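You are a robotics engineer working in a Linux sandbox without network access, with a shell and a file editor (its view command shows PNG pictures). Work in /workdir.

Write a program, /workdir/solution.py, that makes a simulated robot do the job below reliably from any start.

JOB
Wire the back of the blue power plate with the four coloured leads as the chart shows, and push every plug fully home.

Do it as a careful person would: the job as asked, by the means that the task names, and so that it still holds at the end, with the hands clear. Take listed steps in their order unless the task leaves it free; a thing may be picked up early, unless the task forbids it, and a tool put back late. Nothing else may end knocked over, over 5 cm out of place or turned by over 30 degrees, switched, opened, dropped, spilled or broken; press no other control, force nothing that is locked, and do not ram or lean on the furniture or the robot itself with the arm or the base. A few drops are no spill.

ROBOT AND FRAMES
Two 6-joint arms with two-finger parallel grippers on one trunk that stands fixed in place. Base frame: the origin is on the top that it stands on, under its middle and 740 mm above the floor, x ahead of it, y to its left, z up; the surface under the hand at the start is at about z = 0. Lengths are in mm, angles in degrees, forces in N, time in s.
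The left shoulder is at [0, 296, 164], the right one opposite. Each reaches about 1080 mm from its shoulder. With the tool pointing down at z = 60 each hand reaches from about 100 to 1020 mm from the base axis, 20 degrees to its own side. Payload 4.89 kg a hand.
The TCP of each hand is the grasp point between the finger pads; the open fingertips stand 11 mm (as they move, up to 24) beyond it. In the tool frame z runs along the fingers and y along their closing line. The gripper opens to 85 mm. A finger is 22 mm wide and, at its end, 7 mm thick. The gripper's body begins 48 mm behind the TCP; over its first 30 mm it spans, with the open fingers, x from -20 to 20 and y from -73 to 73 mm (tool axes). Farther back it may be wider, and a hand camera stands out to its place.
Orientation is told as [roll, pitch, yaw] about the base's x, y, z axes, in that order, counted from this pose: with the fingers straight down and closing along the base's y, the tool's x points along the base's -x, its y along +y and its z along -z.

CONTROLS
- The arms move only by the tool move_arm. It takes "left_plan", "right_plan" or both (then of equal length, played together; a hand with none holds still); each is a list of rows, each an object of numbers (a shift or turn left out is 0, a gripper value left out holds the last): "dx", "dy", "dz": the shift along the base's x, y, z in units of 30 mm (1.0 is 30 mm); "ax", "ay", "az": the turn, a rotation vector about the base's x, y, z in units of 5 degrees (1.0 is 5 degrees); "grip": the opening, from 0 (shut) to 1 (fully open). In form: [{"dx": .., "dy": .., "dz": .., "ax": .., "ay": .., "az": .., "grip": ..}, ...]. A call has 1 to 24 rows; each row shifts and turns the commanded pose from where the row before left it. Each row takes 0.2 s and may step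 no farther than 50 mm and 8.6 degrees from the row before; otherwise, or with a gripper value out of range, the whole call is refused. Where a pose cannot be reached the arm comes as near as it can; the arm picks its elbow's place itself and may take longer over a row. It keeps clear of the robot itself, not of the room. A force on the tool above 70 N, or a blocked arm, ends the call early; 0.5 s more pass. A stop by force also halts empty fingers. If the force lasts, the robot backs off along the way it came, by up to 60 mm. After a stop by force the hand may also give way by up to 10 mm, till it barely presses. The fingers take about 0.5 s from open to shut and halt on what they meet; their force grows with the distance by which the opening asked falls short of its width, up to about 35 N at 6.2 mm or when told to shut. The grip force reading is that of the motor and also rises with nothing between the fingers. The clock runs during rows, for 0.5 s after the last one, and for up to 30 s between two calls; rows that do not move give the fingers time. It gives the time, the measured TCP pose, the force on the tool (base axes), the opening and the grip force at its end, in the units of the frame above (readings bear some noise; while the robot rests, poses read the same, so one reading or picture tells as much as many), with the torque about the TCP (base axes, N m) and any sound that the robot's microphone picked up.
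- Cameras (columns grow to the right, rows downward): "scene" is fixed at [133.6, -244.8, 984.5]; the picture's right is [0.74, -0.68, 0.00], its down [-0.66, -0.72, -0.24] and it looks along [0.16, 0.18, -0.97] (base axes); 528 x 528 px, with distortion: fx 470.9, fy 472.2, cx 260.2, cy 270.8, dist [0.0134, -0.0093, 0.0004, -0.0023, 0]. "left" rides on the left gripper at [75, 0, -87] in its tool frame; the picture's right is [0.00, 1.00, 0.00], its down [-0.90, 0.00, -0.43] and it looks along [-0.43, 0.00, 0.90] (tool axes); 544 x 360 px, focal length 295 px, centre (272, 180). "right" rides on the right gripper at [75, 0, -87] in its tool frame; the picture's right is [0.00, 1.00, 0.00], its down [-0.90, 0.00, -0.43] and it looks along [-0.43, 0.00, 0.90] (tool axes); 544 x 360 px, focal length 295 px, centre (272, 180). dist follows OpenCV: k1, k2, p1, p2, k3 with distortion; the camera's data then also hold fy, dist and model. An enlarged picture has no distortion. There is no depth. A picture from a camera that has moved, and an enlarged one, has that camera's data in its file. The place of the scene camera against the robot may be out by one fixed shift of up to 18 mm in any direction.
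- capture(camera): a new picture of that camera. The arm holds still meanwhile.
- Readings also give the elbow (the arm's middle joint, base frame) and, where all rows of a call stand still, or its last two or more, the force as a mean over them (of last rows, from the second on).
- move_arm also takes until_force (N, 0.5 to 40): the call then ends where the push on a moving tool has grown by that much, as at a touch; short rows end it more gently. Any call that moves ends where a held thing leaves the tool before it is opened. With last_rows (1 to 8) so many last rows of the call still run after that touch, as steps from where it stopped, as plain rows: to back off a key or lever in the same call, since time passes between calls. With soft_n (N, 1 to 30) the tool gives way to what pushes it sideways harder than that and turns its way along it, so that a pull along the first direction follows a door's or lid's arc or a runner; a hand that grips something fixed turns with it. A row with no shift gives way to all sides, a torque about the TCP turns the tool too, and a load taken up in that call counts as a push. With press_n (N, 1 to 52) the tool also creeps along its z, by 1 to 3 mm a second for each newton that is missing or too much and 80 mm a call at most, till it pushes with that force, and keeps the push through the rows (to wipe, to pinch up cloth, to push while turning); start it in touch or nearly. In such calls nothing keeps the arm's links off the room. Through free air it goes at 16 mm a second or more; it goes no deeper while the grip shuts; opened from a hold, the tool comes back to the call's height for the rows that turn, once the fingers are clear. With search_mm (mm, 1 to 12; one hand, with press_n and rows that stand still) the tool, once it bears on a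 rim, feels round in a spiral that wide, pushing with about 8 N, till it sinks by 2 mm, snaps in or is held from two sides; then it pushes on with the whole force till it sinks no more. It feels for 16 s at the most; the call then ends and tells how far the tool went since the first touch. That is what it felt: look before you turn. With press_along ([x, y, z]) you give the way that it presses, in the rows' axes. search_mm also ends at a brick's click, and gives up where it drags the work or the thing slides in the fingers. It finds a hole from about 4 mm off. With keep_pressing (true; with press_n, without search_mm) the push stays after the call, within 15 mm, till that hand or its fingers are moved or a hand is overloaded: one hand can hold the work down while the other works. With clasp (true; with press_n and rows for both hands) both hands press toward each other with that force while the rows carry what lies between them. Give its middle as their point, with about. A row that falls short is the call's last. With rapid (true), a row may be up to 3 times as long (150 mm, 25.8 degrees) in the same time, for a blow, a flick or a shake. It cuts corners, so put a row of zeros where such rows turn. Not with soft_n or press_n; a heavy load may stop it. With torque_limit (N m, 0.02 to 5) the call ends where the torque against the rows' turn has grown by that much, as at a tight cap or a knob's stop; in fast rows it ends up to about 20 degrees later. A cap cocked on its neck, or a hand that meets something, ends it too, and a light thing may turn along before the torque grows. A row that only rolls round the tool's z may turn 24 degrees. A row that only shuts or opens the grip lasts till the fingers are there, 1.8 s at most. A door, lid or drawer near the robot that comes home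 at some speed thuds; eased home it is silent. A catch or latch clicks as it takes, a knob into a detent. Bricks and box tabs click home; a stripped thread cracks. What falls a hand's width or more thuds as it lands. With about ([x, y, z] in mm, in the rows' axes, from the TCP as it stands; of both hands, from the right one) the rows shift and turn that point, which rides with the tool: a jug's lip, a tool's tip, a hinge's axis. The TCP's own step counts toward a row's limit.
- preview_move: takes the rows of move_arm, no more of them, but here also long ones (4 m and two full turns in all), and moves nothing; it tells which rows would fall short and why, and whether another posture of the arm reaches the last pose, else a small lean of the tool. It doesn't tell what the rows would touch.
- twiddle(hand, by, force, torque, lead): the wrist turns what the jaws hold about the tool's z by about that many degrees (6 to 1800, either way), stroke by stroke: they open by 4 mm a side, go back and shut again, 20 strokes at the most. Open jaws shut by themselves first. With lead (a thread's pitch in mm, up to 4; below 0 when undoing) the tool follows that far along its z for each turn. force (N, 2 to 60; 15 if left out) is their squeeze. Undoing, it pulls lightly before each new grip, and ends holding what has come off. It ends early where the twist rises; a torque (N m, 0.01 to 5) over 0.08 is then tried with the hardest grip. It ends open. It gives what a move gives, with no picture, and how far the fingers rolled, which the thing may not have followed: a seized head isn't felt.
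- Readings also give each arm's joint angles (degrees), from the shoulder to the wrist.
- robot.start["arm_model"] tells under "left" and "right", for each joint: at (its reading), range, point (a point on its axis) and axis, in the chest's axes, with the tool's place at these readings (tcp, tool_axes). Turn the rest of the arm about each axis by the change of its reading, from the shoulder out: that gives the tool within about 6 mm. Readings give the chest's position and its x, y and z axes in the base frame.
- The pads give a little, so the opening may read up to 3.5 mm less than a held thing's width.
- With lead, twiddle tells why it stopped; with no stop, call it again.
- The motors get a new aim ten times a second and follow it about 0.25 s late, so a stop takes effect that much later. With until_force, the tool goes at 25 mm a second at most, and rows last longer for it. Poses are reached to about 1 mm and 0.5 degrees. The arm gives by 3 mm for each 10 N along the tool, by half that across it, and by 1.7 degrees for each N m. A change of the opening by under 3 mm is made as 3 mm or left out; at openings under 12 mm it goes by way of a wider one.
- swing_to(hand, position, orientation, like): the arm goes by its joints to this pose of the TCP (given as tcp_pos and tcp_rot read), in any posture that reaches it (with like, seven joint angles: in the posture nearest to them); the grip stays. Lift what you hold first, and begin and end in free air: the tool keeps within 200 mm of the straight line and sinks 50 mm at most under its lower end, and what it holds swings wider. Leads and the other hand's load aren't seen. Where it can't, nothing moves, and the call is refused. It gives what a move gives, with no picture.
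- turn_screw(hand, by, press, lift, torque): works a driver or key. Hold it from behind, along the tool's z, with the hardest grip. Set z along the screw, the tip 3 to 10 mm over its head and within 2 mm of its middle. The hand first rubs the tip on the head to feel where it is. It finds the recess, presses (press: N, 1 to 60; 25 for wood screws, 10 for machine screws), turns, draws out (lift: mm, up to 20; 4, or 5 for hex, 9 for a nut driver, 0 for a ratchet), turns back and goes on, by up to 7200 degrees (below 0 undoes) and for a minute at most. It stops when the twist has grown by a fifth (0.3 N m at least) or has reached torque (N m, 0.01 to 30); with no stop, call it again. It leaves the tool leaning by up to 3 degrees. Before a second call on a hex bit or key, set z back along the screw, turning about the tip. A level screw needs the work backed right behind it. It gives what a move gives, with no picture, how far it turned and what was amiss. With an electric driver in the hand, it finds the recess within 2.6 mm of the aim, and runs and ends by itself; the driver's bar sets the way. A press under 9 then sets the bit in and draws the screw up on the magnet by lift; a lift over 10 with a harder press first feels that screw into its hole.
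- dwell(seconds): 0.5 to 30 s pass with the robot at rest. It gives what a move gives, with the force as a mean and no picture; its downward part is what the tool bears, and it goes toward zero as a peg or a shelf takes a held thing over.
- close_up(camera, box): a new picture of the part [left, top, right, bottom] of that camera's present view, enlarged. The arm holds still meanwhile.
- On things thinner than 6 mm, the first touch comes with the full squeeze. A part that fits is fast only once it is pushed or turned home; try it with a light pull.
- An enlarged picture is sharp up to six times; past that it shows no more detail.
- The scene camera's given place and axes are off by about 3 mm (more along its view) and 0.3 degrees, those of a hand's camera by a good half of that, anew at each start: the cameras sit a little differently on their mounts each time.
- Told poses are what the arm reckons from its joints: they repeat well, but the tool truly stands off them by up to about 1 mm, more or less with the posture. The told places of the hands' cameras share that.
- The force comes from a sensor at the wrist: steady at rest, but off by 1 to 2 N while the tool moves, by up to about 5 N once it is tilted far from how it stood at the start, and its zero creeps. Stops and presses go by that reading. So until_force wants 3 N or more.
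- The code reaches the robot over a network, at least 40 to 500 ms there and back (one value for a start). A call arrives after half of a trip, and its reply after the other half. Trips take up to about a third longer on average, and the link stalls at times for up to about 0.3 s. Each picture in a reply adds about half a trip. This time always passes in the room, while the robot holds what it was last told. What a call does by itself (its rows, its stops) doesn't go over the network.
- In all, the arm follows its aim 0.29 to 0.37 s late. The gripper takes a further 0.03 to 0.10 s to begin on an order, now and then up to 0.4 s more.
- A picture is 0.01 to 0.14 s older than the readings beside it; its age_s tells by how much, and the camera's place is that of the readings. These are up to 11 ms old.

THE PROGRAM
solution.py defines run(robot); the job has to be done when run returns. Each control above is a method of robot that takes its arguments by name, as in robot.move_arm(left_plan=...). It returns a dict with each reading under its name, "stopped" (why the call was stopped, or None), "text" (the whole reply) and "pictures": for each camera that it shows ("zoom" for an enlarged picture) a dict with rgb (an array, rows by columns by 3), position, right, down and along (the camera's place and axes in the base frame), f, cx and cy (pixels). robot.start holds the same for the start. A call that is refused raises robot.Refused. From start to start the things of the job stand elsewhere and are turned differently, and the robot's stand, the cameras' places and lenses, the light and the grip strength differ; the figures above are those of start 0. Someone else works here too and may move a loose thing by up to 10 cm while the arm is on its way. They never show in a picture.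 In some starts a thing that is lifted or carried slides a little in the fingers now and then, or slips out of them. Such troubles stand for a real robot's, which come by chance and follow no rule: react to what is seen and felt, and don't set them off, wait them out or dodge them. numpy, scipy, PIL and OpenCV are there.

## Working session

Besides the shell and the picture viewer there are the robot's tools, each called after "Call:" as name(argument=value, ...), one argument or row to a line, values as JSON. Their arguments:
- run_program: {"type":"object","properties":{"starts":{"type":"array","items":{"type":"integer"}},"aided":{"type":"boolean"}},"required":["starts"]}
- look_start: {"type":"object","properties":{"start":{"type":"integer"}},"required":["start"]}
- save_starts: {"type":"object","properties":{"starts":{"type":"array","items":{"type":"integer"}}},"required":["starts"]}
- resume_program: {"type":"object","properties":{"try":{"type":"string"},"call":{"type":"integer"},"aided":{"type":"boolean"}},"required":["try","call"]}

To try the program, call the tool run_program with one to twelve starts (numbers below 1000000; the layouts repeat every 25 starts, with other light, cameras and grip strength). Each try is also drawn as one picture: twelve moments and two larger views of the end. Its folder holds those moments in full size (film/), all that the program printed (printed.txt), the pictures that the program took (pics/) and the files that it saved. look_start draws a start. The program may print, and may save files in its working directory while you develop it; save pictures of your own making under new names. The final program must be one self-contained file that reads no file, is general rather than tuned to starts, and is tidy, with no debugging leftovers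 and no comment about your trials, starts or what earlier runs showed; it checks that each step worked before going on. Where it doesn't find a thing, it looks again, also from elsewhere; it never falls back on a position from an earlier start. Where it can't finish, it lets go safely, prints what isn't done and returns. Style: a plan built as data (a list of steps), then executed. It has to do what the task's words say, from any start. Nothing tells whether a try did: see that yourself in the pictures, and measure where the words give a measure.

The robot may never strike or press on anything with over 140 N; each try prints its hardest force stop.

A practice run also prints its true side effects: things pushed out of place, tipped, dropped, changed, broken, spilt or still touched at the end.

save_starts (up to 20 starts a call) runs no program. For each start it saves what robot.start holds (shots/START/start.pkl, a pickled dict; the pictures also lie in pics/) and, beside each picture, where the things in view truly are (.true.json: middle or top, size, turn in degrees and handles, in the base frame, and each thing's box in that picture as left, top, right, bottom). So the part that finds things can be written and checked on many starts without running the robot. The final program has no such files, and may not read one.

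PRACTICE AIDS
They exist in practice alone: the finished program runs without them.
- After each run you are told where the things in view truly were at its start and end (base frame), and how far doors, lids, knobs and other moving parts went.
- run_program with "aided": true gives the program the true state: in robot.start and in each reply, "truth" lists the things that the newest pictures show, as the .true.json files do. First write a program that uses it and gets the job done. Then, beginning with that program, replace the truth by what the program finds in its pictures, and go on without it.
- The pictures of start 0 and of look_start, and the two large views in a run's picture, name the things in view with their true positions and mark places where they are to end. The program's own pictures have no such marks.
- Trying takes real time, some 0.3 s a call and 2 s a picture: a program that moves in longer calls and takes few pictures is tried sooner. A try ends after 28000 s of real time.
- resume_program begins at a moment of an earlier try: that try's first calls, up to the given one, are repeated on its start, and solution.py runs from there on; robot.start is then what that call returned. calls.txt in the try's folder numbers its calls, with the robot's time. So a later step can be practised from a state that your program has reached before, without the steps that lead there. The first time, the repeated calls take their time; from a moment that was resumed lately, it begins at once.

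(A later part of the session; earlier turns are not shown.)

```bash
cd /workdir/dev; cat m90_job.py
```

```text
# ---------------------------------------------------------------- the job

# The wiring chart: each lead with its two terminals.
WIRING = {"yellow": ("switch OUT", "socket L"), "black": ("inlet N", "socket N"),
          "red": ("inlet L", "switch IN"), "green": ("inlet E", "socket E")}
SLACK = 150.0               # how much longer a lead is than the way between its terminals
Move = namedtuple("Move", "price plug pick path terminal goal")     # with no terminal, the plug is laid down
Step = namedtuple("Step", "title action arguments tries")


def lead_length(colour):
    return distance(*(TERMINALS[name] for name in WIRING[colour])) + SLACK


class Job:
    """What is known of the bench, and the steps that change it. A step raises Setback if it did not work."""

    def __init__(self, robot):
        self.rig = Rig(robot)
        self.room, self.hands = self.rig.room, self.rig.hands
        self.plate = self.chart = None
        self.fixtures = []          # boxes around the plate and the wooden blocks
        self.calibrated = []        # hands
        self.seated = {}            # terminal: the pose of the plug in it
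        self.spots = {}             # colour: places that may hold a loose plug, the likeliest first
        self.mistaken = []          # (colour, place) where a closer look showed no plug
        self.cords = {colour: np.zeros((0, 3)) for colour in WIRING}
        self.attempts = []          # picks that were begun
        self.laid = []              # where the plug in work has been laid down so far

    def free_terminals(self, colour):
        return [name for name in WIRING[colour] if name not in self.seated]

    def anchor(self, colour):
        """The place of a lead's plug that is in a terminal, or None."""
        return next((self.seated[name][:3, 3] for name in WIRING[colour] if name in self.seated), None)

    # ------------------------------------------------------------ getting to know the bench

    def locate_plate(self):
        shot = self.rig.robot.start["pictures"]["scene"]
        guess = blue_middle(View(shot["rgb"], camera_of(shot), shot["f"], (shot["cx"], shot["cy"])))
        for point in ([] if guess is None else [guess]) + [np.array([350.0, y, 0]) for y in (0, -300, 300, -600)]:
            view = self.rig.look(self.hands, point, 420, lambda ray, yaw: angle_between(ray, -UP) / 10 + abs(yaw) / 60)
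            self.plate = None if view is None else find_plate(view)
            if self.plate is not None:
                behind = apply(inverse(self.plate), self.room.cells)[..., 1]
                self.room.ground = np.clip((behind - 110) * CHART_SLOPE, LOW, TALL)
                return
        raise Setback("the plate is not in sight")

    def calibrate_hand(self, hand):
        views = []

        def cost(ray, yaw):
            return abs(angle_between(ray, -UP) - (28 if views else 0)) / 12 + sum(
                max(0, 90 - abs(wrap(yaw - bearing(view.camera[:, 1])))) / 20
                + max(0, 30 - angle_between(ray, view.camera[:3, 2])) / 10 for view in views)

        for _ in range(4):
            views += filter(None, [self.rig.look([hand], apply(self.plate, SOCKET_TOP * UP), 260, cost, 230)])
        hand.trim, plate = calibrate(views, self.plate)
        hand.cast = bench_cast(views, plate)
        if self.calibrated:
            hand.offset = pose(apply(self.plate, SOCKET_TOP * UP) - apply(plate, SOCKET_TOP * UP))
            hand.aim = hand.offset @ hand.aim
        else:
            self.plate = plate
        self.calibrated.append(hand)
        note("hand", hand.name, "plate", plate[:3, 3], bearing(plate[:, 0]), "offset", hand.offset[:3, 3], "cast", hand.cast)  #D

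    def overview(self):
        def cost(ray, yaw):
            return angle_between(ray, -UP) / 8 + abs(wrap(2 * (yaw - bearing(self.plate[:, 1])))) / 80

        points = [apply(self.plate, (u, v, 0)) for u, v in ((230, 90), (230, -80), (0, -80), (-230, -80), (-230, 90), (0, 90))]
        views = list(filter(None, [self.rig.look(self.calibrated, point, 420, cost) for point in points]))
        if len(views) < 3:
            raise Setback("the bench cannot be viewed")
        return views

    def map_bench(self):
        views = self.overview()
        self.chart = find_chart(views, self.plate)
        self.fixtures = [(self.plate, *box) for box in PLATE_BOXES] + [(find_block(views, self.plate, end), *BLOCK) for end in (-1, 1)]
        self.room.set_bench(bench_heights(self.room.cells, views, self.plate, self.chart), self.fixtures)
        dump("bench", (self.plate, self.chart, self.room.bench.astype(np.float16)))  #D

    def mind_plugs(self, but=None):
        """Keep the hands clear of all plugs but the one at this place."""
        loose = [spot for colour, spots in self.spots.items() for spot in spots[:len(self.free_terminals(colour))]
                 if but is None or distance(spot, but) > 16]
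        self.room.set_things([(frame, *box) for frame in self.seated.values() for box in PLUG_BOXES]
                             + [(pose(spot), (-10, -10, 0), (10, 10, 6)) for spot in loose])

    # ------------------------------------------------------------ finding plugs

    def doubt(self, colour, spot):
        """How unlikely it is that a patch of this colour at this place is a plug."""
        reach = distance(spot, self.plate[:3, 3])
        return (0.3 * sum(name == colour and distance(spot, place) < 15 for name, place in self.mistaken)
                + 0.4 * (self.room.height(spot, self.room.bench) > (spot[2] + 4 if reach < 280 else 20))
                + 0.5 * ramp(reach, 340, 500) + 0.2 * ramp(spot[2] - self.room.height(spot, self.room.bench), 20, 50))

    def survey(self):
        views = self.overview()
        for colour, terminals in WIRING.items():
            anchors = [self.seated[name][:3, 3] for name in terminals if name in self.seated]
            spots = [(share - self.doubt(colour, spot), spot)
                     for spot, share in plug_spots(without_lookalikes(views, colour, self.plate, self.chart), colour)
                     if all(distance(spot, frame[:3, 3]) > 16 for frame in self.seated.values())
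                     and all(distance(spot, anchor) < lead_length(colour) + 30 for anchor in anchors)]
            spots.sort(key=lambda option: -option[0])
            self.spots[colour] = [spot for share, spot in spots if share > 0.25 and len(anchors) < 2]
            note("spots", colour, [(*np.round(apply(inverse(self.plate), p)).astype(int).tolist(), round(float(s), 2)) for s, p in spots if s > 0.2][:6])  #D

    def note_cords(self, views, point, radius):
        """Bring the known cord points up to date around a point."""
        for colour, known in self.cords.items():
            seen = cord_points(without_lookalikes(views, colour, self.plate, self.chart), colour, self.plate)
            stale = (np.linalg.norm((known - point)[:, :2], axis=1) < radius) | (cdist(known, seen).min(axis=1, initial=99) < 4)
            self.cords[colour] = np.vstack([known[~stale], seen])

    def cords_of(self, colours, clear_of=()):
        """The known points on these leads, but for those on the plugs with these poses."""
        points = np.vstack([self.cords[colour] for colour in colours])
        for frame in clear_of:
            points = points[np.any(np.abs(apply(inverse(frame), points) - (0, 2.5, 0)) > BODY + (2, 4.5, 1), axis=1)]
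        return points

    def examine(self, colour, spot):
        """The plug at about this place, from a close look; None if there is none."""
        views = self.rig.look_around(self.calibrated, spot, 240, 160)
        if len(views) < 2:
            return None
        plug = fit_plug(views, colour, spot)
        trace_plug("examine", plug, views, self.plate)  #D
        self.note_cords(views, spot, 80)
        if plug and plug.score > 0.55 and all(distance(plug.position, frame[:3, 3]) > 8 for frame in self.seated.values()):
            if plug.score > 0.7:
                self.room.set_bench(self.room.without_patch(plug.position), self.fixtures)
                self.mind_plugs()
            return plug
        return None

    def loose_plugs(self, colour):
        """The loose plugs of a lead, wherever they lie."""
        self.survey()
        self.mind_plugs()
        plugs, count = [], len(self.free_terminals(colour))
        for spot in self.spots[colour][:count + 2]:
            if len(plugs) < count and all(distance(spot, plug.position) > 14 for plug in plugs):
                plug = self.examine(colour, spot)
                if plug is None:
                    self.mistaken.append((colour, spot))
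                elif all(distance(plug.position, other.position) > 8 for other in plugs):
                    plugs.append(plug)
        if not plugs:
            raise Setback(f"no loose {colour} plug is in sight")
        self.spots[colour] = [plug.position for plug in plugs]
        return plugs

    def inspect_plate(self):
        """See where the cords run over the plate, and forget those plugs that have left their terminals."""
        middle = apply(self.plate, SOCKET_TOP * UP)
        views = self.rig.look_around(self.calibrated, middle, 320, 250)
        if len(views) < 2:
            raise Setback("the plate cannot be viewed")
        self.note_cords(views, middle, 135)
        for name in list(self.seated):
            if any(terminal_pixel(view, self.plate, TERMINALS[name], 2) is not None for view in views):
                note("LOST", name)  #D
                del self.seated[name]

    # ------------------------------------------------------------ choosing

    def pick_price(self, cords, hand, grip, tcp):
        """A price for the cords in the way of a pick, for a change of hands, and for repeating an earlier pick."""
        repeats = sum(pick.hand is hand and distance(pick.tcp[:3, 3], tcp[:3, 3]) < 20
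                      and np.trace(pick.tcp[:3, :3].T @ tcp[:3, :3]) > 2.9 for pick in self.attempts)
        return cord_price(tcp, grip.width + PLAY, cords) + 0.5 * (hand is not self.rig.hand) + 2 * repeats

    def best_seat(self, hand, grip, colour, terminal, boot):
        """The cheapest clear seat in a terminal for a plug held like this, as (price, pose); or None."""
        cords = self.cords_of([other for other in WIRING if other != colour], self.seated.values())
        seats = [(price + abs(wrap(bearing(seat[:, 1]) - bearing(boot))) / 120
                  + 0.7 * cord_price(seat @ grip.tool, grip.width + PLAY, cords), seat)
                 for price, seat in list_seats(self.plate, terminal, self.seated)]
        best = None
        for price, seat in sorted(seats, key=lambda option: option[0]):
            if best is None or price < best[0]:
                extra = approach_price(self.room, hand, seat @ grip.tool, grip.width)
                if extra is not None and (best is None or price + extra < best[0]):
                    best = price + extra, seat
        return best

    def detours(self, colour, terminal):
        """Ways to bring a plug to its terminal from the side where the slack is to lie, the widest first."""
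        anchor = self.anchor(colour)
        points = [apply(self.plate, (TERMINALS[terminal][0], cord_side(terminal) * v, 110)) for v in (150, 115, 80)]
        return [[point] for point in points if anchor is not None and distance(point, anchor) < lead_length(colour) - 45] + [[]]

    def seating_move(self, plugs):
        """The best move of one of these plugs straight to a terminal; None if there is none."""
        colour, moves = plugs[0].colour, []
        for plug in plugs:
            self.mind_plugs(but=plug.position)
            cords, kept = self.cords_of(WIRING, [plug.frame]), []
            picks = list_picks(self.room, self.calibrated, plug.frame, SEATING_GRIPS,
                               lambda hand, grip, tcp: self.pick_price(cords, hand, grip, tcp) + slant_price(grip))
            for pick in itertools.islice(picks, 80):
                if any(other.hand is pick.hand and np.allclose(other.tcp[:3, :3], pick.tcp[:3, :3], atol=0.08) for other in kept):
                    continue
                for terminal in self.free_terminals(colour):
                    price, seat = self.best_seat(pick.hand, pick.grip, colour, terminal, plug.frame[:3, 1]) or (None, None)
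                    if seat is not None:
                        price += sum(4 * ramp(distance(other.position, seat[:3, 3]) - lead_length(colour), -70, 130)
                                     for other in plugs if other is not plug)
                        moves.append(Move(price + pick.price + 4 * ramp(plug.score, 0.75, 0.5), plug, pick, None, terminal, seat))
                        kept.append(pick)
        for move in sorted(moves, key=lambda move: move.price)[:12]:
            hand, grip, tcp = move.pick[1:]
            self.mind_plugs(but=move.plug.position)
            path = carry_path(self.room, hand, tcp, shifted(move.goal @ grip.tool, HOVER * UP), grip.width,
                              self.detours(colour, move.terminal))
            if path is not None:
                return move._replace(path=path)
        return None

    def handy_places(self, colour, origin, support):
        """Where a plug could be laid to be taken well, with its cord running to a support: (price, spot), the best first."""
        spots = apply(self.plate, lattice(range(-280, 341, 20), range(-230, 181, 15), [6]).reshape(-1, 3))
        room_around = self.room.height(spots, ndimage.distance_transform_edt(self.room.ground < 3) * self.room.CELL)
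        stretch = np.linalg.norm(spots - support, axis=1) - lead_length(colour)
        others = self.cords_of([other for other in WIRING if other != colour])
        prices = (3 * ramp(room_around, 75, 25) + 1.5 * ramp(stretch, -110, -190) + np.maximum(0, stretch + 30) / 45
                  + np.linalg.norm(spots - origin, axis=1) / 250 + 3 * ramp(cdist(spots, others).min(axis=1, initial=99), 50, 10))
        for place in self.laid:
            prices += ramp(np.linalg.norm(spots - place, axis=1), 70, 20)
        allowed = (room_around > 24) & ((stretch < -50) | (self.anchor(colour) is None))
        cords, places = np.vstack([others, support]), []
        for price, spot in sorted(zip(prices[allowed], spots[allowed]), key=lambda option: option[0]):
            if len(places) < 24 and all(distance(spot, other) > 28 for _, other in places):
                places.append((price, spot))
        return places, cords

    def laying_way(self, hand, grip, start, colour, support):
        """The best way to lay a held plug down so that it can be taken well: (price, path, pose); or None."""
        places, cords = self.handy_places(colour, start[:3, 3], support)
        options = []
        for price, spot in places:
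            natural = bearing(support - spot)
            flip = 0 if (lying_tool(grip, spot, natural) @ inverse(grip.tool))[2, 2] > 0 else 180
            ease = []
            for swing in range(-60, 61, 30):
                frame = pose(spot, turn((natural + swing) * UP) @ turn([flip, 0, 0]))
                pick = next(list_picks(self.room, self.calibrated, frame, EASY_GRIPS,
                                       lambda _, easy, tcp: slant_price(easy) + cord_price(tcp, easy.width + PLAY, cords)), None)
                ease.append(7 if pick is None else min(7, pick.price))
            for swing in range(-120, 121, 30):
                chances = np.exp(-0.5 * ((np.arange(-60, 61, 30) - swing / 2) / 30) ** 2)
                options.append((price + np.average(ease, weights=chances) + (swing / 70) ** 2, spot, natural + swing))
        for price, spot, angle in sorted(options, key=lambda option: option[0]):
            tcp = lying_tool(grip, spot, angle)
            if approach_price(self.room, hand, tcp, grip.width) is not None:
                path = carry_path(self.room, hand, start, tcp, grip.width)
                if path is not None:
                    return price, path, tcp @ inverse(grip.tool)
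        return None

    def support(self, colour, position):
        """Where the cord of the loose plug at this position runs to."""
        ends = [self.anchor(colour)] + [spot for spot in self.spots[colour] if distance(spot, position) > 8] + [self.plate[:3, 3]]
        return next(end for end in ends if end is not None)

    def staging_move(self, plugs):
        """The best move of one of these plugs to a handier place; None if there is none."""
        moves = []
        for plug in plugs:
            self.mind_plugs(but=plug.position)
            cords, tried = self.cords_of(WIRING, [plug.frame]), []
            picks = list_picks(self.room, self.calibrated, plug.frame, GRIPS,
                               lambda hand, grip, tcp: self.pick_price(cords, hand, grip, tcp) + 3 * (1 + tcp[2, 2]))
            for pick in sorted(itertools.islice(picks, 30), key=lambda pick: pick.price):
                if len(tried) < 3 and all(other.hand is not pick.hand or other.tcp[:3, 0] @ pick.tcp[:3, 0] < 0 for other in tried):
                    tried.append(pick)
                    way = self.laying_way(*pick[1:], plug.colour, self.support(plug.colour, plug.position))
                    if way is not None:
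                        moves.append(Move(pick.price + way[0] + 4 * ramp(plug.score, 0.75, 0.5), plug, pick, way[1], None, way[2]))
                        break
        return min(moves, key=lambda move: move.price, default=None)

    def choose_move(self, plugs):
        move = self.seating_move(plugs)
        trace_choice(move, self.plate)  #D
        patience = 4 + 2 * len(self.laid)
        if move is None or move.price > patience + 1:
            staging = self.staging_move(plugs)
            trace_choice(staging, self.plate)  #D
            if move is None or (staging is not None and 0.6 * staging.price + patience < move.price):
                move = staging
        if move is None:
            raise Setback("the fingers cannot get at the plug")
        self.mind_plugs(but=move.plug.position)
        return move

    # ------------------------------------------------------------ handling a plug

    def take(self, move):
        """Close the fingers on a plug, after a last look at it from close by."""
        plug, (_, hand, grip, tcp) = move.plug, move.pick
        self.attempts.append(move.pick)
        near, far = (tcp @ pose(-back * UP) for back in (STANDOFF, 70))
        way = [far, near] if self.room.passable(hand, [near, far], grip.width + PLAY) else [near]
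        if not (self.rig.travel(hand, way[0], grip.width + PLAY) and hand.can_reach([near, tcp] + move.path) and hand.follow([near], 0.6)):
            raise Setback("the hand cannot get to the plug")
        view = hand.picture(plug.position, 75)
        seen = track_plug([view], plug.colour, plug.frame, (0.5, 150.0))
        shift, ray = seen.position - plug.position, unit(plug.position - view.camera[:3, 3])
        trace_plug("before grip", seen, [view], self.plate, plug.frame)  #D
        if seen.score < 0.45 or np.linalg.norm(shift) > 2.2 or np.linalg.norm(turn_between(plug.frame, seen.frame)) > 12:
            raise Setback("the plug is not where it was")
        hand.creep(shifted(tcp, shift - ray * (shift @ ray)), 7)
        if abs(hand.grip(0) - grip.width) > 1.5:
            self.let_go(hand, grip)
            raise Setback("the fingers did not close squarely on the plug")

    def carry(self, hand, grip, colour, path):
        """Move a held plug along a path. Returns whether it got to the end without a pull on the lead."""
        arrived = hand.follow(path, 0.6, **({} if self.anchor(colour) is None else {"until_force": 10}))
        self.cords[colour] = np.zeros((0, 3))
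        self.check_held(hand, grip)
        return arrived

    def check_held(self, hand, grip):
        if hand.opening < grip.width - 4:
            self.let_go(hand, grip)
            raise Setback("the plug slipped out of the fingers")

    def let_go(self, hand, grip):
        hand.grip(grip.width + PLAY)
        ways = [hand.aim @ pose(-back * UP) for back in (55, STANDOFF)]
        hand.follow([ways[0] if self.room.passable(hand, ways[::-1], grip.width + PLAY) else ways[1]], 0.3)

    def true_grip(self, hand, grip, colour):
        """The grip as a picture of the held plug shows it. A turn counts only where the pin bears it out."""
        expected = hand.tcp @ inverse(grip.tool)
        view = hand.picture(expected[:3, 3], 60)
        plug = track_plug([view], colour, expected, (0.5, 5000.0))
        if plug.shown["pin"] < 0.7:
            pivot, axis = apply(hand.tcp, (finger_reach(grip.width) - 2) * UP), hand.tcp[:3, 1]
            for angle in (-15, 15, -30, 30, -50, 50):
                turned = track_plug([view], colour, turned_about(expected, pivot, turn(angle * axis)), (0.5, 60.0))
                if turned.shown["pin"] > 0.7 and turned.score > plug.score + 0.12:
                    plug = turned
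        trace_plug("in hand", plug, [view], self.plate, expected, hand.tcp)  #D
        return grip._replace(tool=inverse(plug.frame) @ hand.tcp) if plug.score > 0.5 else grip

    def insert(self, hand, grip, colour, seat):
        """Feel a held plug into a terminal. Returns whether its pin went in."""
        for reach in (5, 9):
            tcp = seat @ self.true_grip(hand, grip, colour).tool
            if self.room.posture(hand, shifted(tcp, 4 * UP), grip.width) is None:
                tcp = seat @ grip.tool
            hand.follow([shifted(tcp, HOVER * UP)], 0.4)
            hand.creep(shifted(tcp, 11.5 * UP), 6)
            reply = hand.send([{"dz": 0}] * 3, press_n=20, search_mm=reach, press_along=[0, 0, -1])
            hand.aim = hand.tcp
            miss = (hand.tcp @ inverse(tcp) @ seat)[:3, 3] - seat[:3, 3]
            note("inserted", miss, "snap" in reply["text"], reply["stopped"] and reply["stopped"][28:60])  #D
            if "snap" in reply["text"] or (reply["stopped"] and -7 < miss[2] < 5.5):
                return True
            hand.follow([shifted(hand.aim, (HOVER - miss[2]) * UP)], 0.3)
            hand.aim = hand.tcp
            self.check_held(hand, grip)
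        return False

    def press_home(self, terminal):
        """Push on the back of a plug with shut fingers, and feel by its height whether it is home."""
        seat = self.seated.pop(terminal)
        self.mind_plugs()
        top, cords = seat[:3, 3] + (BODY[0] + finger_reach(0)) * UP, self.cords_of(WIRING, [seat, *self.seated.values()])
        options = []
        for hand, yaw in itertools.product(self.calibrated, range(0, 360, 15)):
            tcp = pose(top, turn(yaw * UP) @ TOOL_DOWN)
            joints = self.room.posture(hand, shifted(tcp, -2 * UP), 0)
            if joints is not None:
                options.append((strain(joints) + cord_price(tcp, 0, cords) + 3 * (hand is not self.rig.hand)
                                + abs(joints[5] - hand.joints[5]) / 100, hand, tcp))
        self.seated[terminal] = seat
        self.mind_plugs()
        for _, hand, tcp in sorted(options, key=lambda option: option[0])[:8]:
            if self.rig.travel(hand, shifted(tcp, 30 * UP), 0):
                proud = -np.inf
                if not hand.creep(shifted(tcp, -4 * UP), 5):
                    hand.send([{"dz": 0}] * 6, press_n=50)
                    proud = hand.tcp[2, 3] - tcp[2, 3]
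                hand.send([{"dz": 1}] * 2 + [{"dz": 0}])
                hand.aim = hand.tcp
                note("pressed", terminal, proud)  #D
                if proud < -3:
                    del self.seated[terminal]
                    raise Setback("the plug is not in its terminal")
                if proud > 1.5:
                    raise Setback("the plug stands proud of its terminal")
                return
        raise Setback("no hand can get to the terminal")

    def carry_out(self, move):
        """Make a move. Returns where the plug was laid down, or None if it went into its terminal."""
        hand, grip, colour, goal = move.pick.hand, move.pick.grip, move.plug.colour, move.goal
        self.take(move)
        arrived = self.carry(hand, grip, colour, move.path)
        if arrived and move.terminal and self.insert(hand, grip, colour, goal):
            self.seated[move.terminal] = goal
            self.let_go(hand, grip)
            return None
        if move.terminal or not arrived:
            way = self.laying_way(hand, grip, hand.aim, colour, self.support(colour, move.plug.position))
            if way is not None:
                self.carry(hand, grip, colour, way[1])
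                goal = way[2]
        self.let_go(hand, grip)
        self.laid.append(goal[:3, 3])
        return goal[:3, 3]

    def connect(self, colour, count):
        """See to it that this many plugs of a lead are home in their terminals."""
        plugs = []
        for _ in range(5):
            if 2 - len(self.free_terminals(colour)) >= count:
                self.laid.clear()
                return
            self.inspect_plate()
            move = self.choose_move(plugs or self.loose_plugs(colour))
            place = self.carry_out(move)
            self.spots[colour] = [spot for spot in self.spots[colour] if distance(spot, move.plug.position) > 8]
            if place is None:
                self.press_home(move.terminal)
            plugs = [] if place is None else list(filter(None, [self.examine(colour, place)]))
            self.spots[colour] += [plug.position for plug in plugs]
        raise Setback("the plug does not go in")

    def finish(self):
        self.mind_plugs()
        self.inspect_plate()  #D
        if not self.rig.rest():
            raise Setback("a hand is not clear")

    def plan(self):
        return ([Step("raise the arms", self.rig.clear_start, (), 1), Step("find the plate", self.locate_plate, (), 2)]
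                + [Step(f"calibrate the {hand.name} hand", self.calibrate_hand, (hand,), 2) for hand in self.hands]
                + [Step("map the bench", self.map_bench, (), 2)]
                + [Step(f"connect {colour} plug {count}", self.connect, (colour, count), 2) for colour in WIRING for count in (1, 2)]
                + [Step("draw the hands clear", self.finish, (), 2)])


def run(robot):
    job = Job(robot)
    for step in job.plan():
        if skip_step(job, step): continue  #D
        for _ in range(step.tries):
            trace_step(job, step)  #D
            try:
                step.action(*step.arguments)
                break
            except Setback as setback:
                reason = setback
                note("SETBACK", setback)  #D
        else:
            print(f"Not done: {step.title} ({reason}).")
```

```bash
cd /workdir/dev; cat m3_view.py m4_plug.py m6_plate.py
```

```text
# ---------------------------------------------------------------- pictures

WOOD_CHROMA = np.array([0.175, 0.29])       # log(R/G), log(G/B) of the bench in neutral light


def disk(radius):
    size = 2 * max(1, int(round(radius))) + 1
    return cv2.getStructuringElement(cv2.MORPH_ELLIPSE, (size, size))


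def chroma_of(rgb):
    level = np.log(rgb.astype(np.float32) + 4)
    return np.dstack([level[..., 0] - level[..., 1], level[..., 1] - level[..., 2]])


class View:
    """A picture with the pose of its camera (axes: right, down, along) and its colour cast."""

    def __init__(self, rgb, camera, focal, centre, cast=(0.0, 0.0), hidden=None):
        self.rgb, self.camera, self.focal, self.cast = rgb, camera, focal, np.array(cast, np.float32)
        self.centre = np.array(centre, float)
        self.hidden = np.zeros(rgb.shape[:2], np.uint8) if hidden is None else hidden

    def project(self, points):
        local = (np.asarray(points, float) - self.camera[:3, 3]) @ self.camera[:3, :3]
        return self.centre + self.focal * local[..., :2] / np.maximum(local[..., 2:], 5.0)

    def rays(self, pixels):
        local = (np.asarray(pixels, float) - self.centre) / self.focal
        return unit(local @ self.camera[:3, :2].T + self.camera[:3, 2])

    def on_level(self, pixels, height):
        rays = self.rays(pixels)
        return self.camera[:3, 3] + rays * (height - self.camera[2, 3]) / np.minimum(rays[..., 2:], -1e-3)

    def scale(self, point):
        """Pixels per mm at this point."""
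        return self.focal / max(5.0, float((point - self.camera[:3, 3]) @ self.camera[:3, 2]))

    def sample(self, image, pixels, outside=0.0):
        grid = np.asarray(pixels, np.float32)
        values = cv2.remap(image.astype(np.float32, copy=False), grid.reshape(len(grid), -1, 2), None,
                           cv2.INTER_LINEAR, borderValue=(outside,) * 3)
        return values.reshape(grid.shape[:-1] + image.shape[2:])

    def shows(self, points):
        return self.sample(self.hidden, self.project(np.atleast_2d(points)), 1.0) < 0.5

    def paint(self, mask, points, value=1):
        """Fill the outline of a convex body."""
        outline = cv2.convexHull(np.round(self.project(points) * 8).astype(np.int32))
        return cv2.fillConvexPoly(mask, outline, value, shift=3)

    def hide_spheres(self, spheres):
        depths = (spheres[:, :3] - self.camera[:3, 3]) @ self.camera[:3, 2]
        for sphere in spheres[depths > spheres[:, 3] + 10]:
            self.paint(self.hidden, sphere[:3] + 1.25 * sphere[3] * BALL)

    def flatten(self, image, frame, xs, ys, height, outside=0.0):
        """An image of this view as it lies on a level of a frame, indexed by x and y."""
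        return self.sample(image, self.project(apply(frame, lattice(xs, ys, [height])[:, :, 0])), outside)

    def crop(self, point, radius, scale):
        """The part around a point, resampled to so many pixels per mm."""
        factor, size = scale / self.scale(point), int(2 * radius * scale)
        offset = size / 2 - factor * self.project(point)
        warp = np.array([[factor, 0, offset[0]], [0, factor, offset[1]]])
        rgb = cv2.GaussianBlur(self.rgb, (0, 0), max(0.6, 0.6 / factor))
        return View(cv2.warpAffine(rgb, warp, (size, size), borderMode=cv2.BORDER_REPLICATE), self.camera,
                    self.focal * factor, self.centre * factor + offset, self.cast,
                    cv2.warpAffine(self.hidden, warp, (size, size), flags=cv2.INTER_NEAREST, borderValue=1))

    def mask(self, colour):
        """How much each pixel looks like the named material, from 0 to 1."""
        warm, gold = np.moveaxis(chroma_of(self.rgb) - self.cast, 2, 0)
        light = self.rgb.max(axis=2).astype(np.float32)
        if colour == "red":
            return ramp(warm, 0.5, 0.75) * ramp(warm - gold, 0.35, 0.55)
        if colour == "green":
            return ramp(warm, -0.1, -0.35) * ramp(gold, -0.05, 0.15)
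        if colour == "yellow":
            return ramp(gold, 0.45, 0.7) * ramp(warm, 0.6, 0.45) * ramp(warm, -0.25, -0.1)
        if colour == "brass":
            return ramp(gold, 0.1, 0.25) * ramp(warm, 0.55, 0.35) * ramp(warm, -0.25, -0.1)
        if colour == "blue":
            return ramp(gold, -0.3, -0.5) * ramp(warm + gold, -0.6, -0.8)
        if colour == "white":
            return ramp(np.abs(warm + gold + 0.04), 0.36, 0.2) * ramp(np.abs(warm - gold), 0.4, 0.25) * ramp(light, 120, 160)
        small = cv2.resize(self.rgb.max(axis=2), None, fx=30 / len(light), fy=30 / len(light), interpolation=cv2.INTER_AREA)
        gloom = np.log((cv2.resize(cv2.medianBlur(small, 19), light.shape[::-1]) + np.float32(4)) / (light + 4))
        pallor = WOOD_CHROMA.sum() - warm - gold
        black = (ramp(np.maximum(gloom, 0) / 0.95 + pallor / 0.3, 0.8, 1.2) * ramp(light, 175, 135)
                 * ramp(pallor, 0.95, 0.75) * ramp(np.abs(warm - gold), 0.45, 0.3))
        if colour == "wood":
            return ramp(np.abs(warm - 0.19), 0.16, 0.1) * ramp(np.abs(gold - 0.3), 0.19, 0.13) * (1 - black)
        return black


def triangulate(views, pixels, near):
    """The point closest to the rays through these pixels, drawn weakly toward a guess."""
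    matrix, vector = 1e-3 * np.eye(3), 1e-3 * np.asarray(near, float)
    for view, pixel in zip(views, pixels):
        ray = view.rays(pixel)
        across = np.eye(3) - np.outer(ray, ray)
        matrix, vector = matrix + across, vector + across @ view.camera[:3, 3]
    return np.linalg.solve(matrix, vector)


def camera_of(shot):
    axes = Rotation.from_matrix(np.column_stack([shot["right"], shot["down"], shot["along"]])).as_matrix()
    return pose(shot["position"], axes)

# ---------------------------------------------------------------- plugs
# A plug's frame sits in the middle of its body: x runs out along the pin, y out along the boot.

BODY = np.array([9.0, 7.0, 6.0])            # half sizes
PIN_TIP = np.array([19.0, 0.0, 0.0])
BOOT_X, BOOT_RADIUS = -1.0, 3.0


def plug_parts():
    ring = np.array([heading(a)[:2] for a in range(0, 360, 20)])
    rounding = 1.3 * unit([[1, 0, 0], [0, 1, 0], [0, 0, 1], [1, 1, 0], [1, 0, 1], [0, 1, 1], [1, 1, 1]])

    def sleeve(radius, stations):
        return np.array([[BOOT_X + radius * c, y, radius * s] for y in stations for c, s in ring])

    return {"body": np.vstack([sign * (BODY - 1.3 + rounding) for sign in box_corners((-1, -1, -1), (1, 1, 1))]),
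            "boot": sleeve(BOOT_RADIUS, (7.0, 12.0)),
            "pin": np.array([[x, r * c, r * s] for x, r in ((9, 2.0), (17.6, 2.0), (19, 1.0)) for c, s in ring]),
            "cord": sleeve(2.2, (12.0, 15.0))}


PARTS = plug_parts()
FLAT_TURNS = [turn(a * UP) @ turn([flip, 0, 0]) for a in range(0, 360, 15) for flip in (0, 180)]
ANY_TURNS = [turn(a * UP) @ turn([0, dip, 0]) @ turn([roll, 0, 0]) for a in range(0, 360, 24)
             for dip, step in ((0, 30), (30, 36), (-30, 36), (60, 60), (-60, 60), (90, 360), (-90, 360))
             for roll in range(0, 360, step)]


class Plug:
    """A plug as it was seen: its pose, and which share of each part's outline showed in the pictures."""

    def __init__(self, colour, frame, shown):
        self.colour, self.frame, self.shown = colour, frame, shown
        self.position = frame[:3, 3]
        self.lowest = apply(frame, np.vstack([PARTS["body"], PARTS["pin"]]))[:, 2].min()
        self.score = (0.45 * shown["body"] + 0.2 * shown["boot"] + 0.2 * shown["pin"] + 0.15 * shown["colour"]
                      - 0.2 * ramp(self.lowest, -3, -12))


class Patch:
    """The part of a picture around a plug, prepared for matching the plug's outline."""

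    SCALE = 5.0

    def __init__(self, view, colour, point, strictness=0.85):
        self.strictness = strictness        # how much an edge must have the plug's colour on its inner side alone
        self.view, self.coarse = view.crop(point, 36, self.SCALE), view.crop(point, 36, 1.25)
        self.mask = self.view.mask(colour)
        self.coarse_mask = np.where(self.coarse.hidden, 0.5, self.coarse.mask(colour)).astype(np.float32)
        self.tone = np.log(self.view.rgb.astype(np.float32) + 25)
        self.hidden = self.view.hidden.astype(np.float32)

    def blob(self):
        """The pixel in the middle of the nearest area of this colour that is thicker than a cord."""
        solid = ((self.mask > 0.5) & (self.view.hidden == 0)).astype(np.uint8)
        thick = cv2.morphologyEx(solid, cv2.MORPH_CLOSE, disk(2.4 * self.SCALE))
        thick = cv2.morphologyEx(thick, cv2.MORPH_OPEN, disk(4.6 * self.SCALE))
        middles = cv2.connectedComponentsWithStats(thick)[3][1:]
        return min(middles, key=lambda middle: distance(middle, len(solid) / 2), default=None)

    def overlap(self, frame):
        shape = np.zeros(self.coarse_mask.shape, np.uint8)
        self.coarse.paint(shape, apply(frame, np.vstack([PARTS["boot"], PARTS["cord"]])), 2)
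        self.coarse.paint(shape, apply(frame, PARTS["body"]))
        return float((shape * (self.coarse_mask - 0.5)).sum())

    def outline(self, frame):
        """Points on the visible outline with their outward normals in the picture and their part's name."""
        hulls = {}
        for name, points in PARTS.items():
            points = apply(frame, points)
            pixels = self.view.project(points)
            order = cv2.convexHull(pixels.astype(np.float32), returnPoints=False)[:, 0]
            edges = np.roll(pixels[order], -1, axis=0) - pixels[order]
            hulls[name] = points[order], pixels[order], edges, unit(edges[:, ::-1] * [1, -1])
        found = []
        for name in ("body", "boot", "pin"):
            corners, _, edges, normals = hulls[name]
            run = np.concatenate([[0], np.cumsum(np.linalg.norm(edges, axis=1))])
            along = np.interp(np.arange(2, run[-1], self.SCALE), run, np.arange(len(run)))
            edge, part = along.astype(int), (along % 1)[:, None]
            points = corners[edge] * (1 - part) + corners[(edge + 1) % len(corners)] * part
            pixels = self.view.project(points)
            free = self.view.sample(self.hidden, pixels + 2 * normals[edge], 1.0) < 0.1
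            for other, (_, their_pixels, _, their_normals) in hulls.items():
                if other != name:
                    free &= (pixels @ their_normals.T - (their_pixels * their_normals).sum(axis=1)).max(axis=1) > 1.5
            found.append((points[free], normals[edge][free], np.full(free.sum(), name, "U4")))
        return [np.concatenate(column) for column in zip(*found)]

    def edges(self, frame, span):
        """For each outline point, how far along its normal the best edge lies (pixels) and how clear it is."""
        points, normals, names = self.outline(frame)
        if not len(points):
            return points, normals, names, np.zeros(0), np.zeros(0)
        half = max(2, int(round(span * self.SCALE)))
        steps = np.arange(-half - 4, half + 5)
        pixels = self.view.project(points)[:, None] + steps[None, :, None] * normals[:, None]
        aside = 1.5 * normals[:, None, ::-1] * [1, -1]
        tone = (self.view.sample(self.tone, pixels + aside) + self.view.sample(self.tone, pixels - aside)) / 2
        mask = self.view.sample(self.mask, pixels)
        step = np.linalg.norm(tone[:, 4:-2] - tone[:, 2:-4], axis=2)
        sided = (1 - self.strictness * (1 - mask[:, :-6])) * (1 - 0.6 * self.strictness * mask[:, 6:])
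        sided[names == "pin"] = 1.0
        step[self.view.sample(self.hidden, pixels, 1.0)[:, 3:-3] > 0.1] = 0.0
        strength = np.sqrt(step) * sided
        weighed = strength * np.exp(-0.5 * (steps[3:-3] / (1.2 * half)) ** 2)
        best, rows = 1 + weighed[:, 1:-1].argmax(axis=1), np.arange(len(points))
        before, peak, after = (strength[rows, best + k] for k in (-1, 0, 1))
        offset = steps[3:-3][best] + np.clip(0.5 * (after - before) / np.maximum(2 * peak - before - after, 1e-3), -0.5, 0.5)
        return points, normals, names, offset, ramp(step[rows, best], 0.04, 0.2) * sided[rows, best]


def refine_plug(patches, colour, frame, spans, stiffness=(0.03, 3.0)):
    """Gauss-Newton fit of the outline to the edges, held weakly (per mm, per radian) to where it began.

    Each picture may also slide a little, since the cameras' places are not known exactly.
    """
    start, slides = frame, np.zeros((len(patches), 3))
    hold = np.concatenate([np.repeat(stiffness, 3), np.full(slides.size, 4.0 if len(patches) > 1 else 400.0)])
    damping = np.concatenate([np.repeat([0.3, 20.0], 3), np.zeros(slides.size)])
    for span in spans:
        matrix = np.diag(hold + span * damping)
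        vector = hold * np.concatenate([start[:3, 3] - frame[:3, 3], np.radians(turn_between(frame, start)), -slides.ravel()])
        for k, patch in enumerate(patches):
            points, normals, _, offset, clear = patch.edges(shifted(frame, slides[k]), span)
            camera = patch.view.camera
            local = (points - camera[:3, 3]) @ camera[:3, :3]
            push = np.column_stack([normals, -(normals * local[:, :2]).sum(axis=1) / local[:, 2]]) @ camera[:3, :3].T
            slope = np.zeros((len(points), len(hold)))
            slope[:, :3] = slope[:, 6 + 3 * k:9 + 3 * k] = push
            slope[:, 3:6] = np.cross(points - frame[:3, 3], push)
            error = offset / patch.SCALE
            weight = clear / (1 + (error / (0.1 + 0.3 * span)) ** 2)
            matrix, vector = matrix + slope.T @ (slope * weight[:, None]), vector + slope.T @ (weight * error)
        change = np.linalg.solve(matrix, vector)
        frame = pose(frame[:3, 3] + change[:3], turn(np.degrees(change[3:6])) @ frame[:3, :3])
        slides = slides + change[6:].reshape(-1, 3)
    return judge_plug(patches, colour, frame, slides)


def judge_plug(patches, colour, frame, slides):
    edges = [patch.edges(shifted(frame, slide), 0.4) for patch, slide in zip(patches, slides)]
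    names, clear = (np.concatenate([e[k] for e in edges]) for k in (2, 4))
    shown = {}
    for name, usual in (("body", 20), ("boot", 9), ("pin", 19)):
        count = (names == name).sum()
        missing = max(0, usual * len(patches) - count)
        shown[name] = (clear[names == name].sum() + 0.25 * missing) / (count + missing)
    inner = apply(frame, np.vstack([box_corners(-BODY * k, BODY * k) for k in (0.35, 0.75)]))
    seen = np.concatenate([p.view.sample(p.mask, p.view.project(inner))[p.view.shows(inner)] for p in patches])
    shown["colour"] = seen.sum() / (len(seen) + 0.5)
    return Plug(colour, frame, shown)


def track_plug(views, colour, frame, stiffness=(0.03, 3.0)):
    """The plug's pose, where it is known to within a few mm."""
    patches = [Patch(view, colour, frame[:3, 3], 0.3) for view in views]
    fits = [refine_plug(patches, colour, frame, spans + (1.2, 0.8, 0.5, 0.5), stiffness) for spans in ((), (4, 3, 2))]
    return fits[1] if fits[1].score > fits[0].score + 0.05 else fits[0]


def fit_plug(views, colour, near):
    """The pose of the plug near a point, whichever way it is turned; None if nothing is there."""
    patches = [Patch(view, colour, near) for view in views]
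    blobs = [(patch, patch.blob()) for patch in patches]
    patches, pixels = [p for p, blob in blobs if blob is not None], [blob for _, blob in blobs if blob is not None]
    if not patches:
        return None
    middle = triangulate([p.view for p in patches], pixels, patches[0].view.on_level(pixels[0], near[2]))
    starts = []
    for turns, most in ((FLAT_TURNS, 4), (ANY_TURNS, 16)):
        frames = [pose(middle, axes) for axes in turns]
        for frame in sorted(frames, key=lambda frame: -sum(patch.overlap(frame) for patch in patches)):
            if len(starts) < most and all(np.trace(frame[:3, :3].T @ other[:3, :3]) < 2.6 for other in starts):
                starts.append(frame)
    rough = [refine_plug(patches, colour, frame, (3, 2, 1.5, 1, 0.7)) for frame in starts]
    rough.sort(key=lambda plug: -plug.score)
    twins = [plug.frame for plug in rough[:4]] + [rough[0].frame @ pose(axes=turn([0, a, 0])) for a in range(45, 360, 45)]
    return max((refine_plug(patches, colour, frame, (2, 1.5, 1.2, 0.8, 0.5, 0.5)) for frame in twins), key=lambda plug: plug.score)



# ---------------------------------------------------------------- the plate
# The plate's frame lies on the bench under its middle, with x running from the inlet to the socket.

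SOCKET_TOP = 50.0
TERMINALS = {name: np.array([x, y, SOCKET_TOP]) for name, (x, y) in {
    "inlet L": (-88, 32), "inlet E": (-88, 0), "inlet N": (-88, -32), "switch IN": (-12, 18), "switch OUT": (-12, -18),
    "socket E": (72, 18), "socket L": (56, -16), "socket N": (88, -16)}.items()}
HOLES = np.array(list(TERMINALS.values()))
PLATE_BOXES = [((-135, -62, 0), (135, 62, 8)), ((-135, -40, 0), (135, 40, 26)), ((-120, -52, 0), (120, 52, 30)),
               ((-135, -22, 0), (135, 22, 33)), ((-110, -45, 0), (-74, 45, 50)), ((-29, -38, 0), (5, 38, 50)),
               ((39, -37, 0), (105, 37, 50))]


def brass_match(view, frame, radius, step, square):
    """How well each place around a frame's origin matches a terminal's brass collar, and the places' x and y."""
    axis, near = (step * np.arange(-round(r / step), round(r / step) + 1) for r in (radius + 8, 8))
    x, y = np.abs(np.meshgrid(near, near))
    collar = ramp(np.maximum(x, y) if square else np.hypot(x, y) - 0.7, 6.5, 5.5) * ramp(np.hypot(x, y), 2.3, 3.3)
    gold = np.clip(chroma_of(view.rgb)[..., 1], -0.2, 0.9)
    match = cv2.matchTemplate(view.flatten(gold, frame, axis, axis, 0), collar.astype(np.float32), cv2.TM_CCOEFF_NORMED)
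    return match, axis[len(near) // 2:-(len(near) // 2)]


def blue_middle(view):
    """The middle of the largest deep blue patch on the bench, or None."""
    xs, ys = np.arange(50, 750, 4.0), np.arange(-1000, 700, 4.0)
    blue = view.flatten(view.mask("blue") * (1 - view.hidden), np.eye(4), xs, ys, 30)
    share = cv2.GaussianBlur(blue, (0, 0), 18)
    i, j = np.unravel_index(share.argmax(), share.shape)
    return np.array([xs[i], ys[j], SOCKET_TOP]) if share[i, j] > 0.02 else None


def find_plate(view):
    """The plate's frame from the pattern of its terminals, or None."""
    middle = blue_middle(view)
    if middle is None:
        return None
    match, axis = brass_match(view, pose(middle), 180, 1.0, False)
    peaks = np.argwhere((match > 0.5) & (match == ndimage.maximum_filter(match, 15)))
    peaks = middle[:2] + axis[peaks[np.argsort(-match[tuple(peaks.T)])[:24]]]
    best, plate = 4.0, None
    for (a, b), (c, d) in itertools.product(itertools.permutations(peaks[:12], 2), itertools.combinations(HOLES[:, :2], 2)):
        if distance(c, d) > 60 and abs(distance(a, b) - distance(c, d)) < 4:
            axes = turn(UP * (bearing(b - a) - bearing(d - c)))
            frame = pose([*((a + b) / 2 - axes[:2, :2] @ (c + d) / 2), 0], axes)
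            hits = ramp(cdist(apply(frame, HOLES)[:, :2], peaks).min(axis=1), 6, 1).sum()
            if hits > best:
                best, plate = hits, frame
    return plate


def terminal_pixel(view, plate, hole, radius=7):
    """Where a bare terminal shows in a view, or None if it is covered or out of sight."""
    frame = plate @ pose(hole)
    if not view.shows(apply(frame, box_corners((-8, -8, 0), (8, 8, 0)))).all():
        return None
    match, axis = brass_match(view, frame, radius, 0.25, True)
    if match.max() < 0.8:
        return None
    i, j = ndimage.center_of_mass(np.maximum(0, match - match.max() + 0.04))
    return view.project(apply(frame, [axis[0] + 0.25 * i, axis[0] + 0.25 * j, 0]))


def calibrate(views, plate):
    """The plate's frame and how the camera truly sits on its mount, from the terminals seen from several sides."""
    seen = [(k, hole, terminal_pixel(view, plate, hole, 15)) for k, view in enumerate(views) for hole in HOLES]
    seen = [sighting for sighting in seen if sighting[2] is not None]
    if len(seen) < 8:
        raise Setback("too few terminals show")
    spread = np.concatenate([[2.5] * 3, [0.25] * 3, [30, 30, 0.7, 0.1, 0.1, 10], [0.35] * (3 * len(views))])

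    def unpack(x):
        return pose(x[:3], turn(x[3:6])), plate @ pose(x[6:9], turn(x[9:12])), x[12:].reshape(-1, 3)

    def errors(x):
        trim, frame, slides = unpack(x)
        back = [view.camera @ inverse(trim) @ inverse(view.camera) @ frame for view in views]
        misses = np.array([views[k].project(apply(back[k], hole) + slides[k]) - pixel for k, hole, pixel in seen]) / 0.25
        return np.concatenate([(misses / (1 + misses ** 2 / 9) ** 0.25).ravel(), x / spread])

    result = least_squares(errors, np.zeros(len(spread)), x_scale=spread)
    note("calibration", len(seen), result.x, "rms", 0.25 * np.std(result.fun[:2 * len(seen)]))  #D
    return unpack(result.x)[:2]
```

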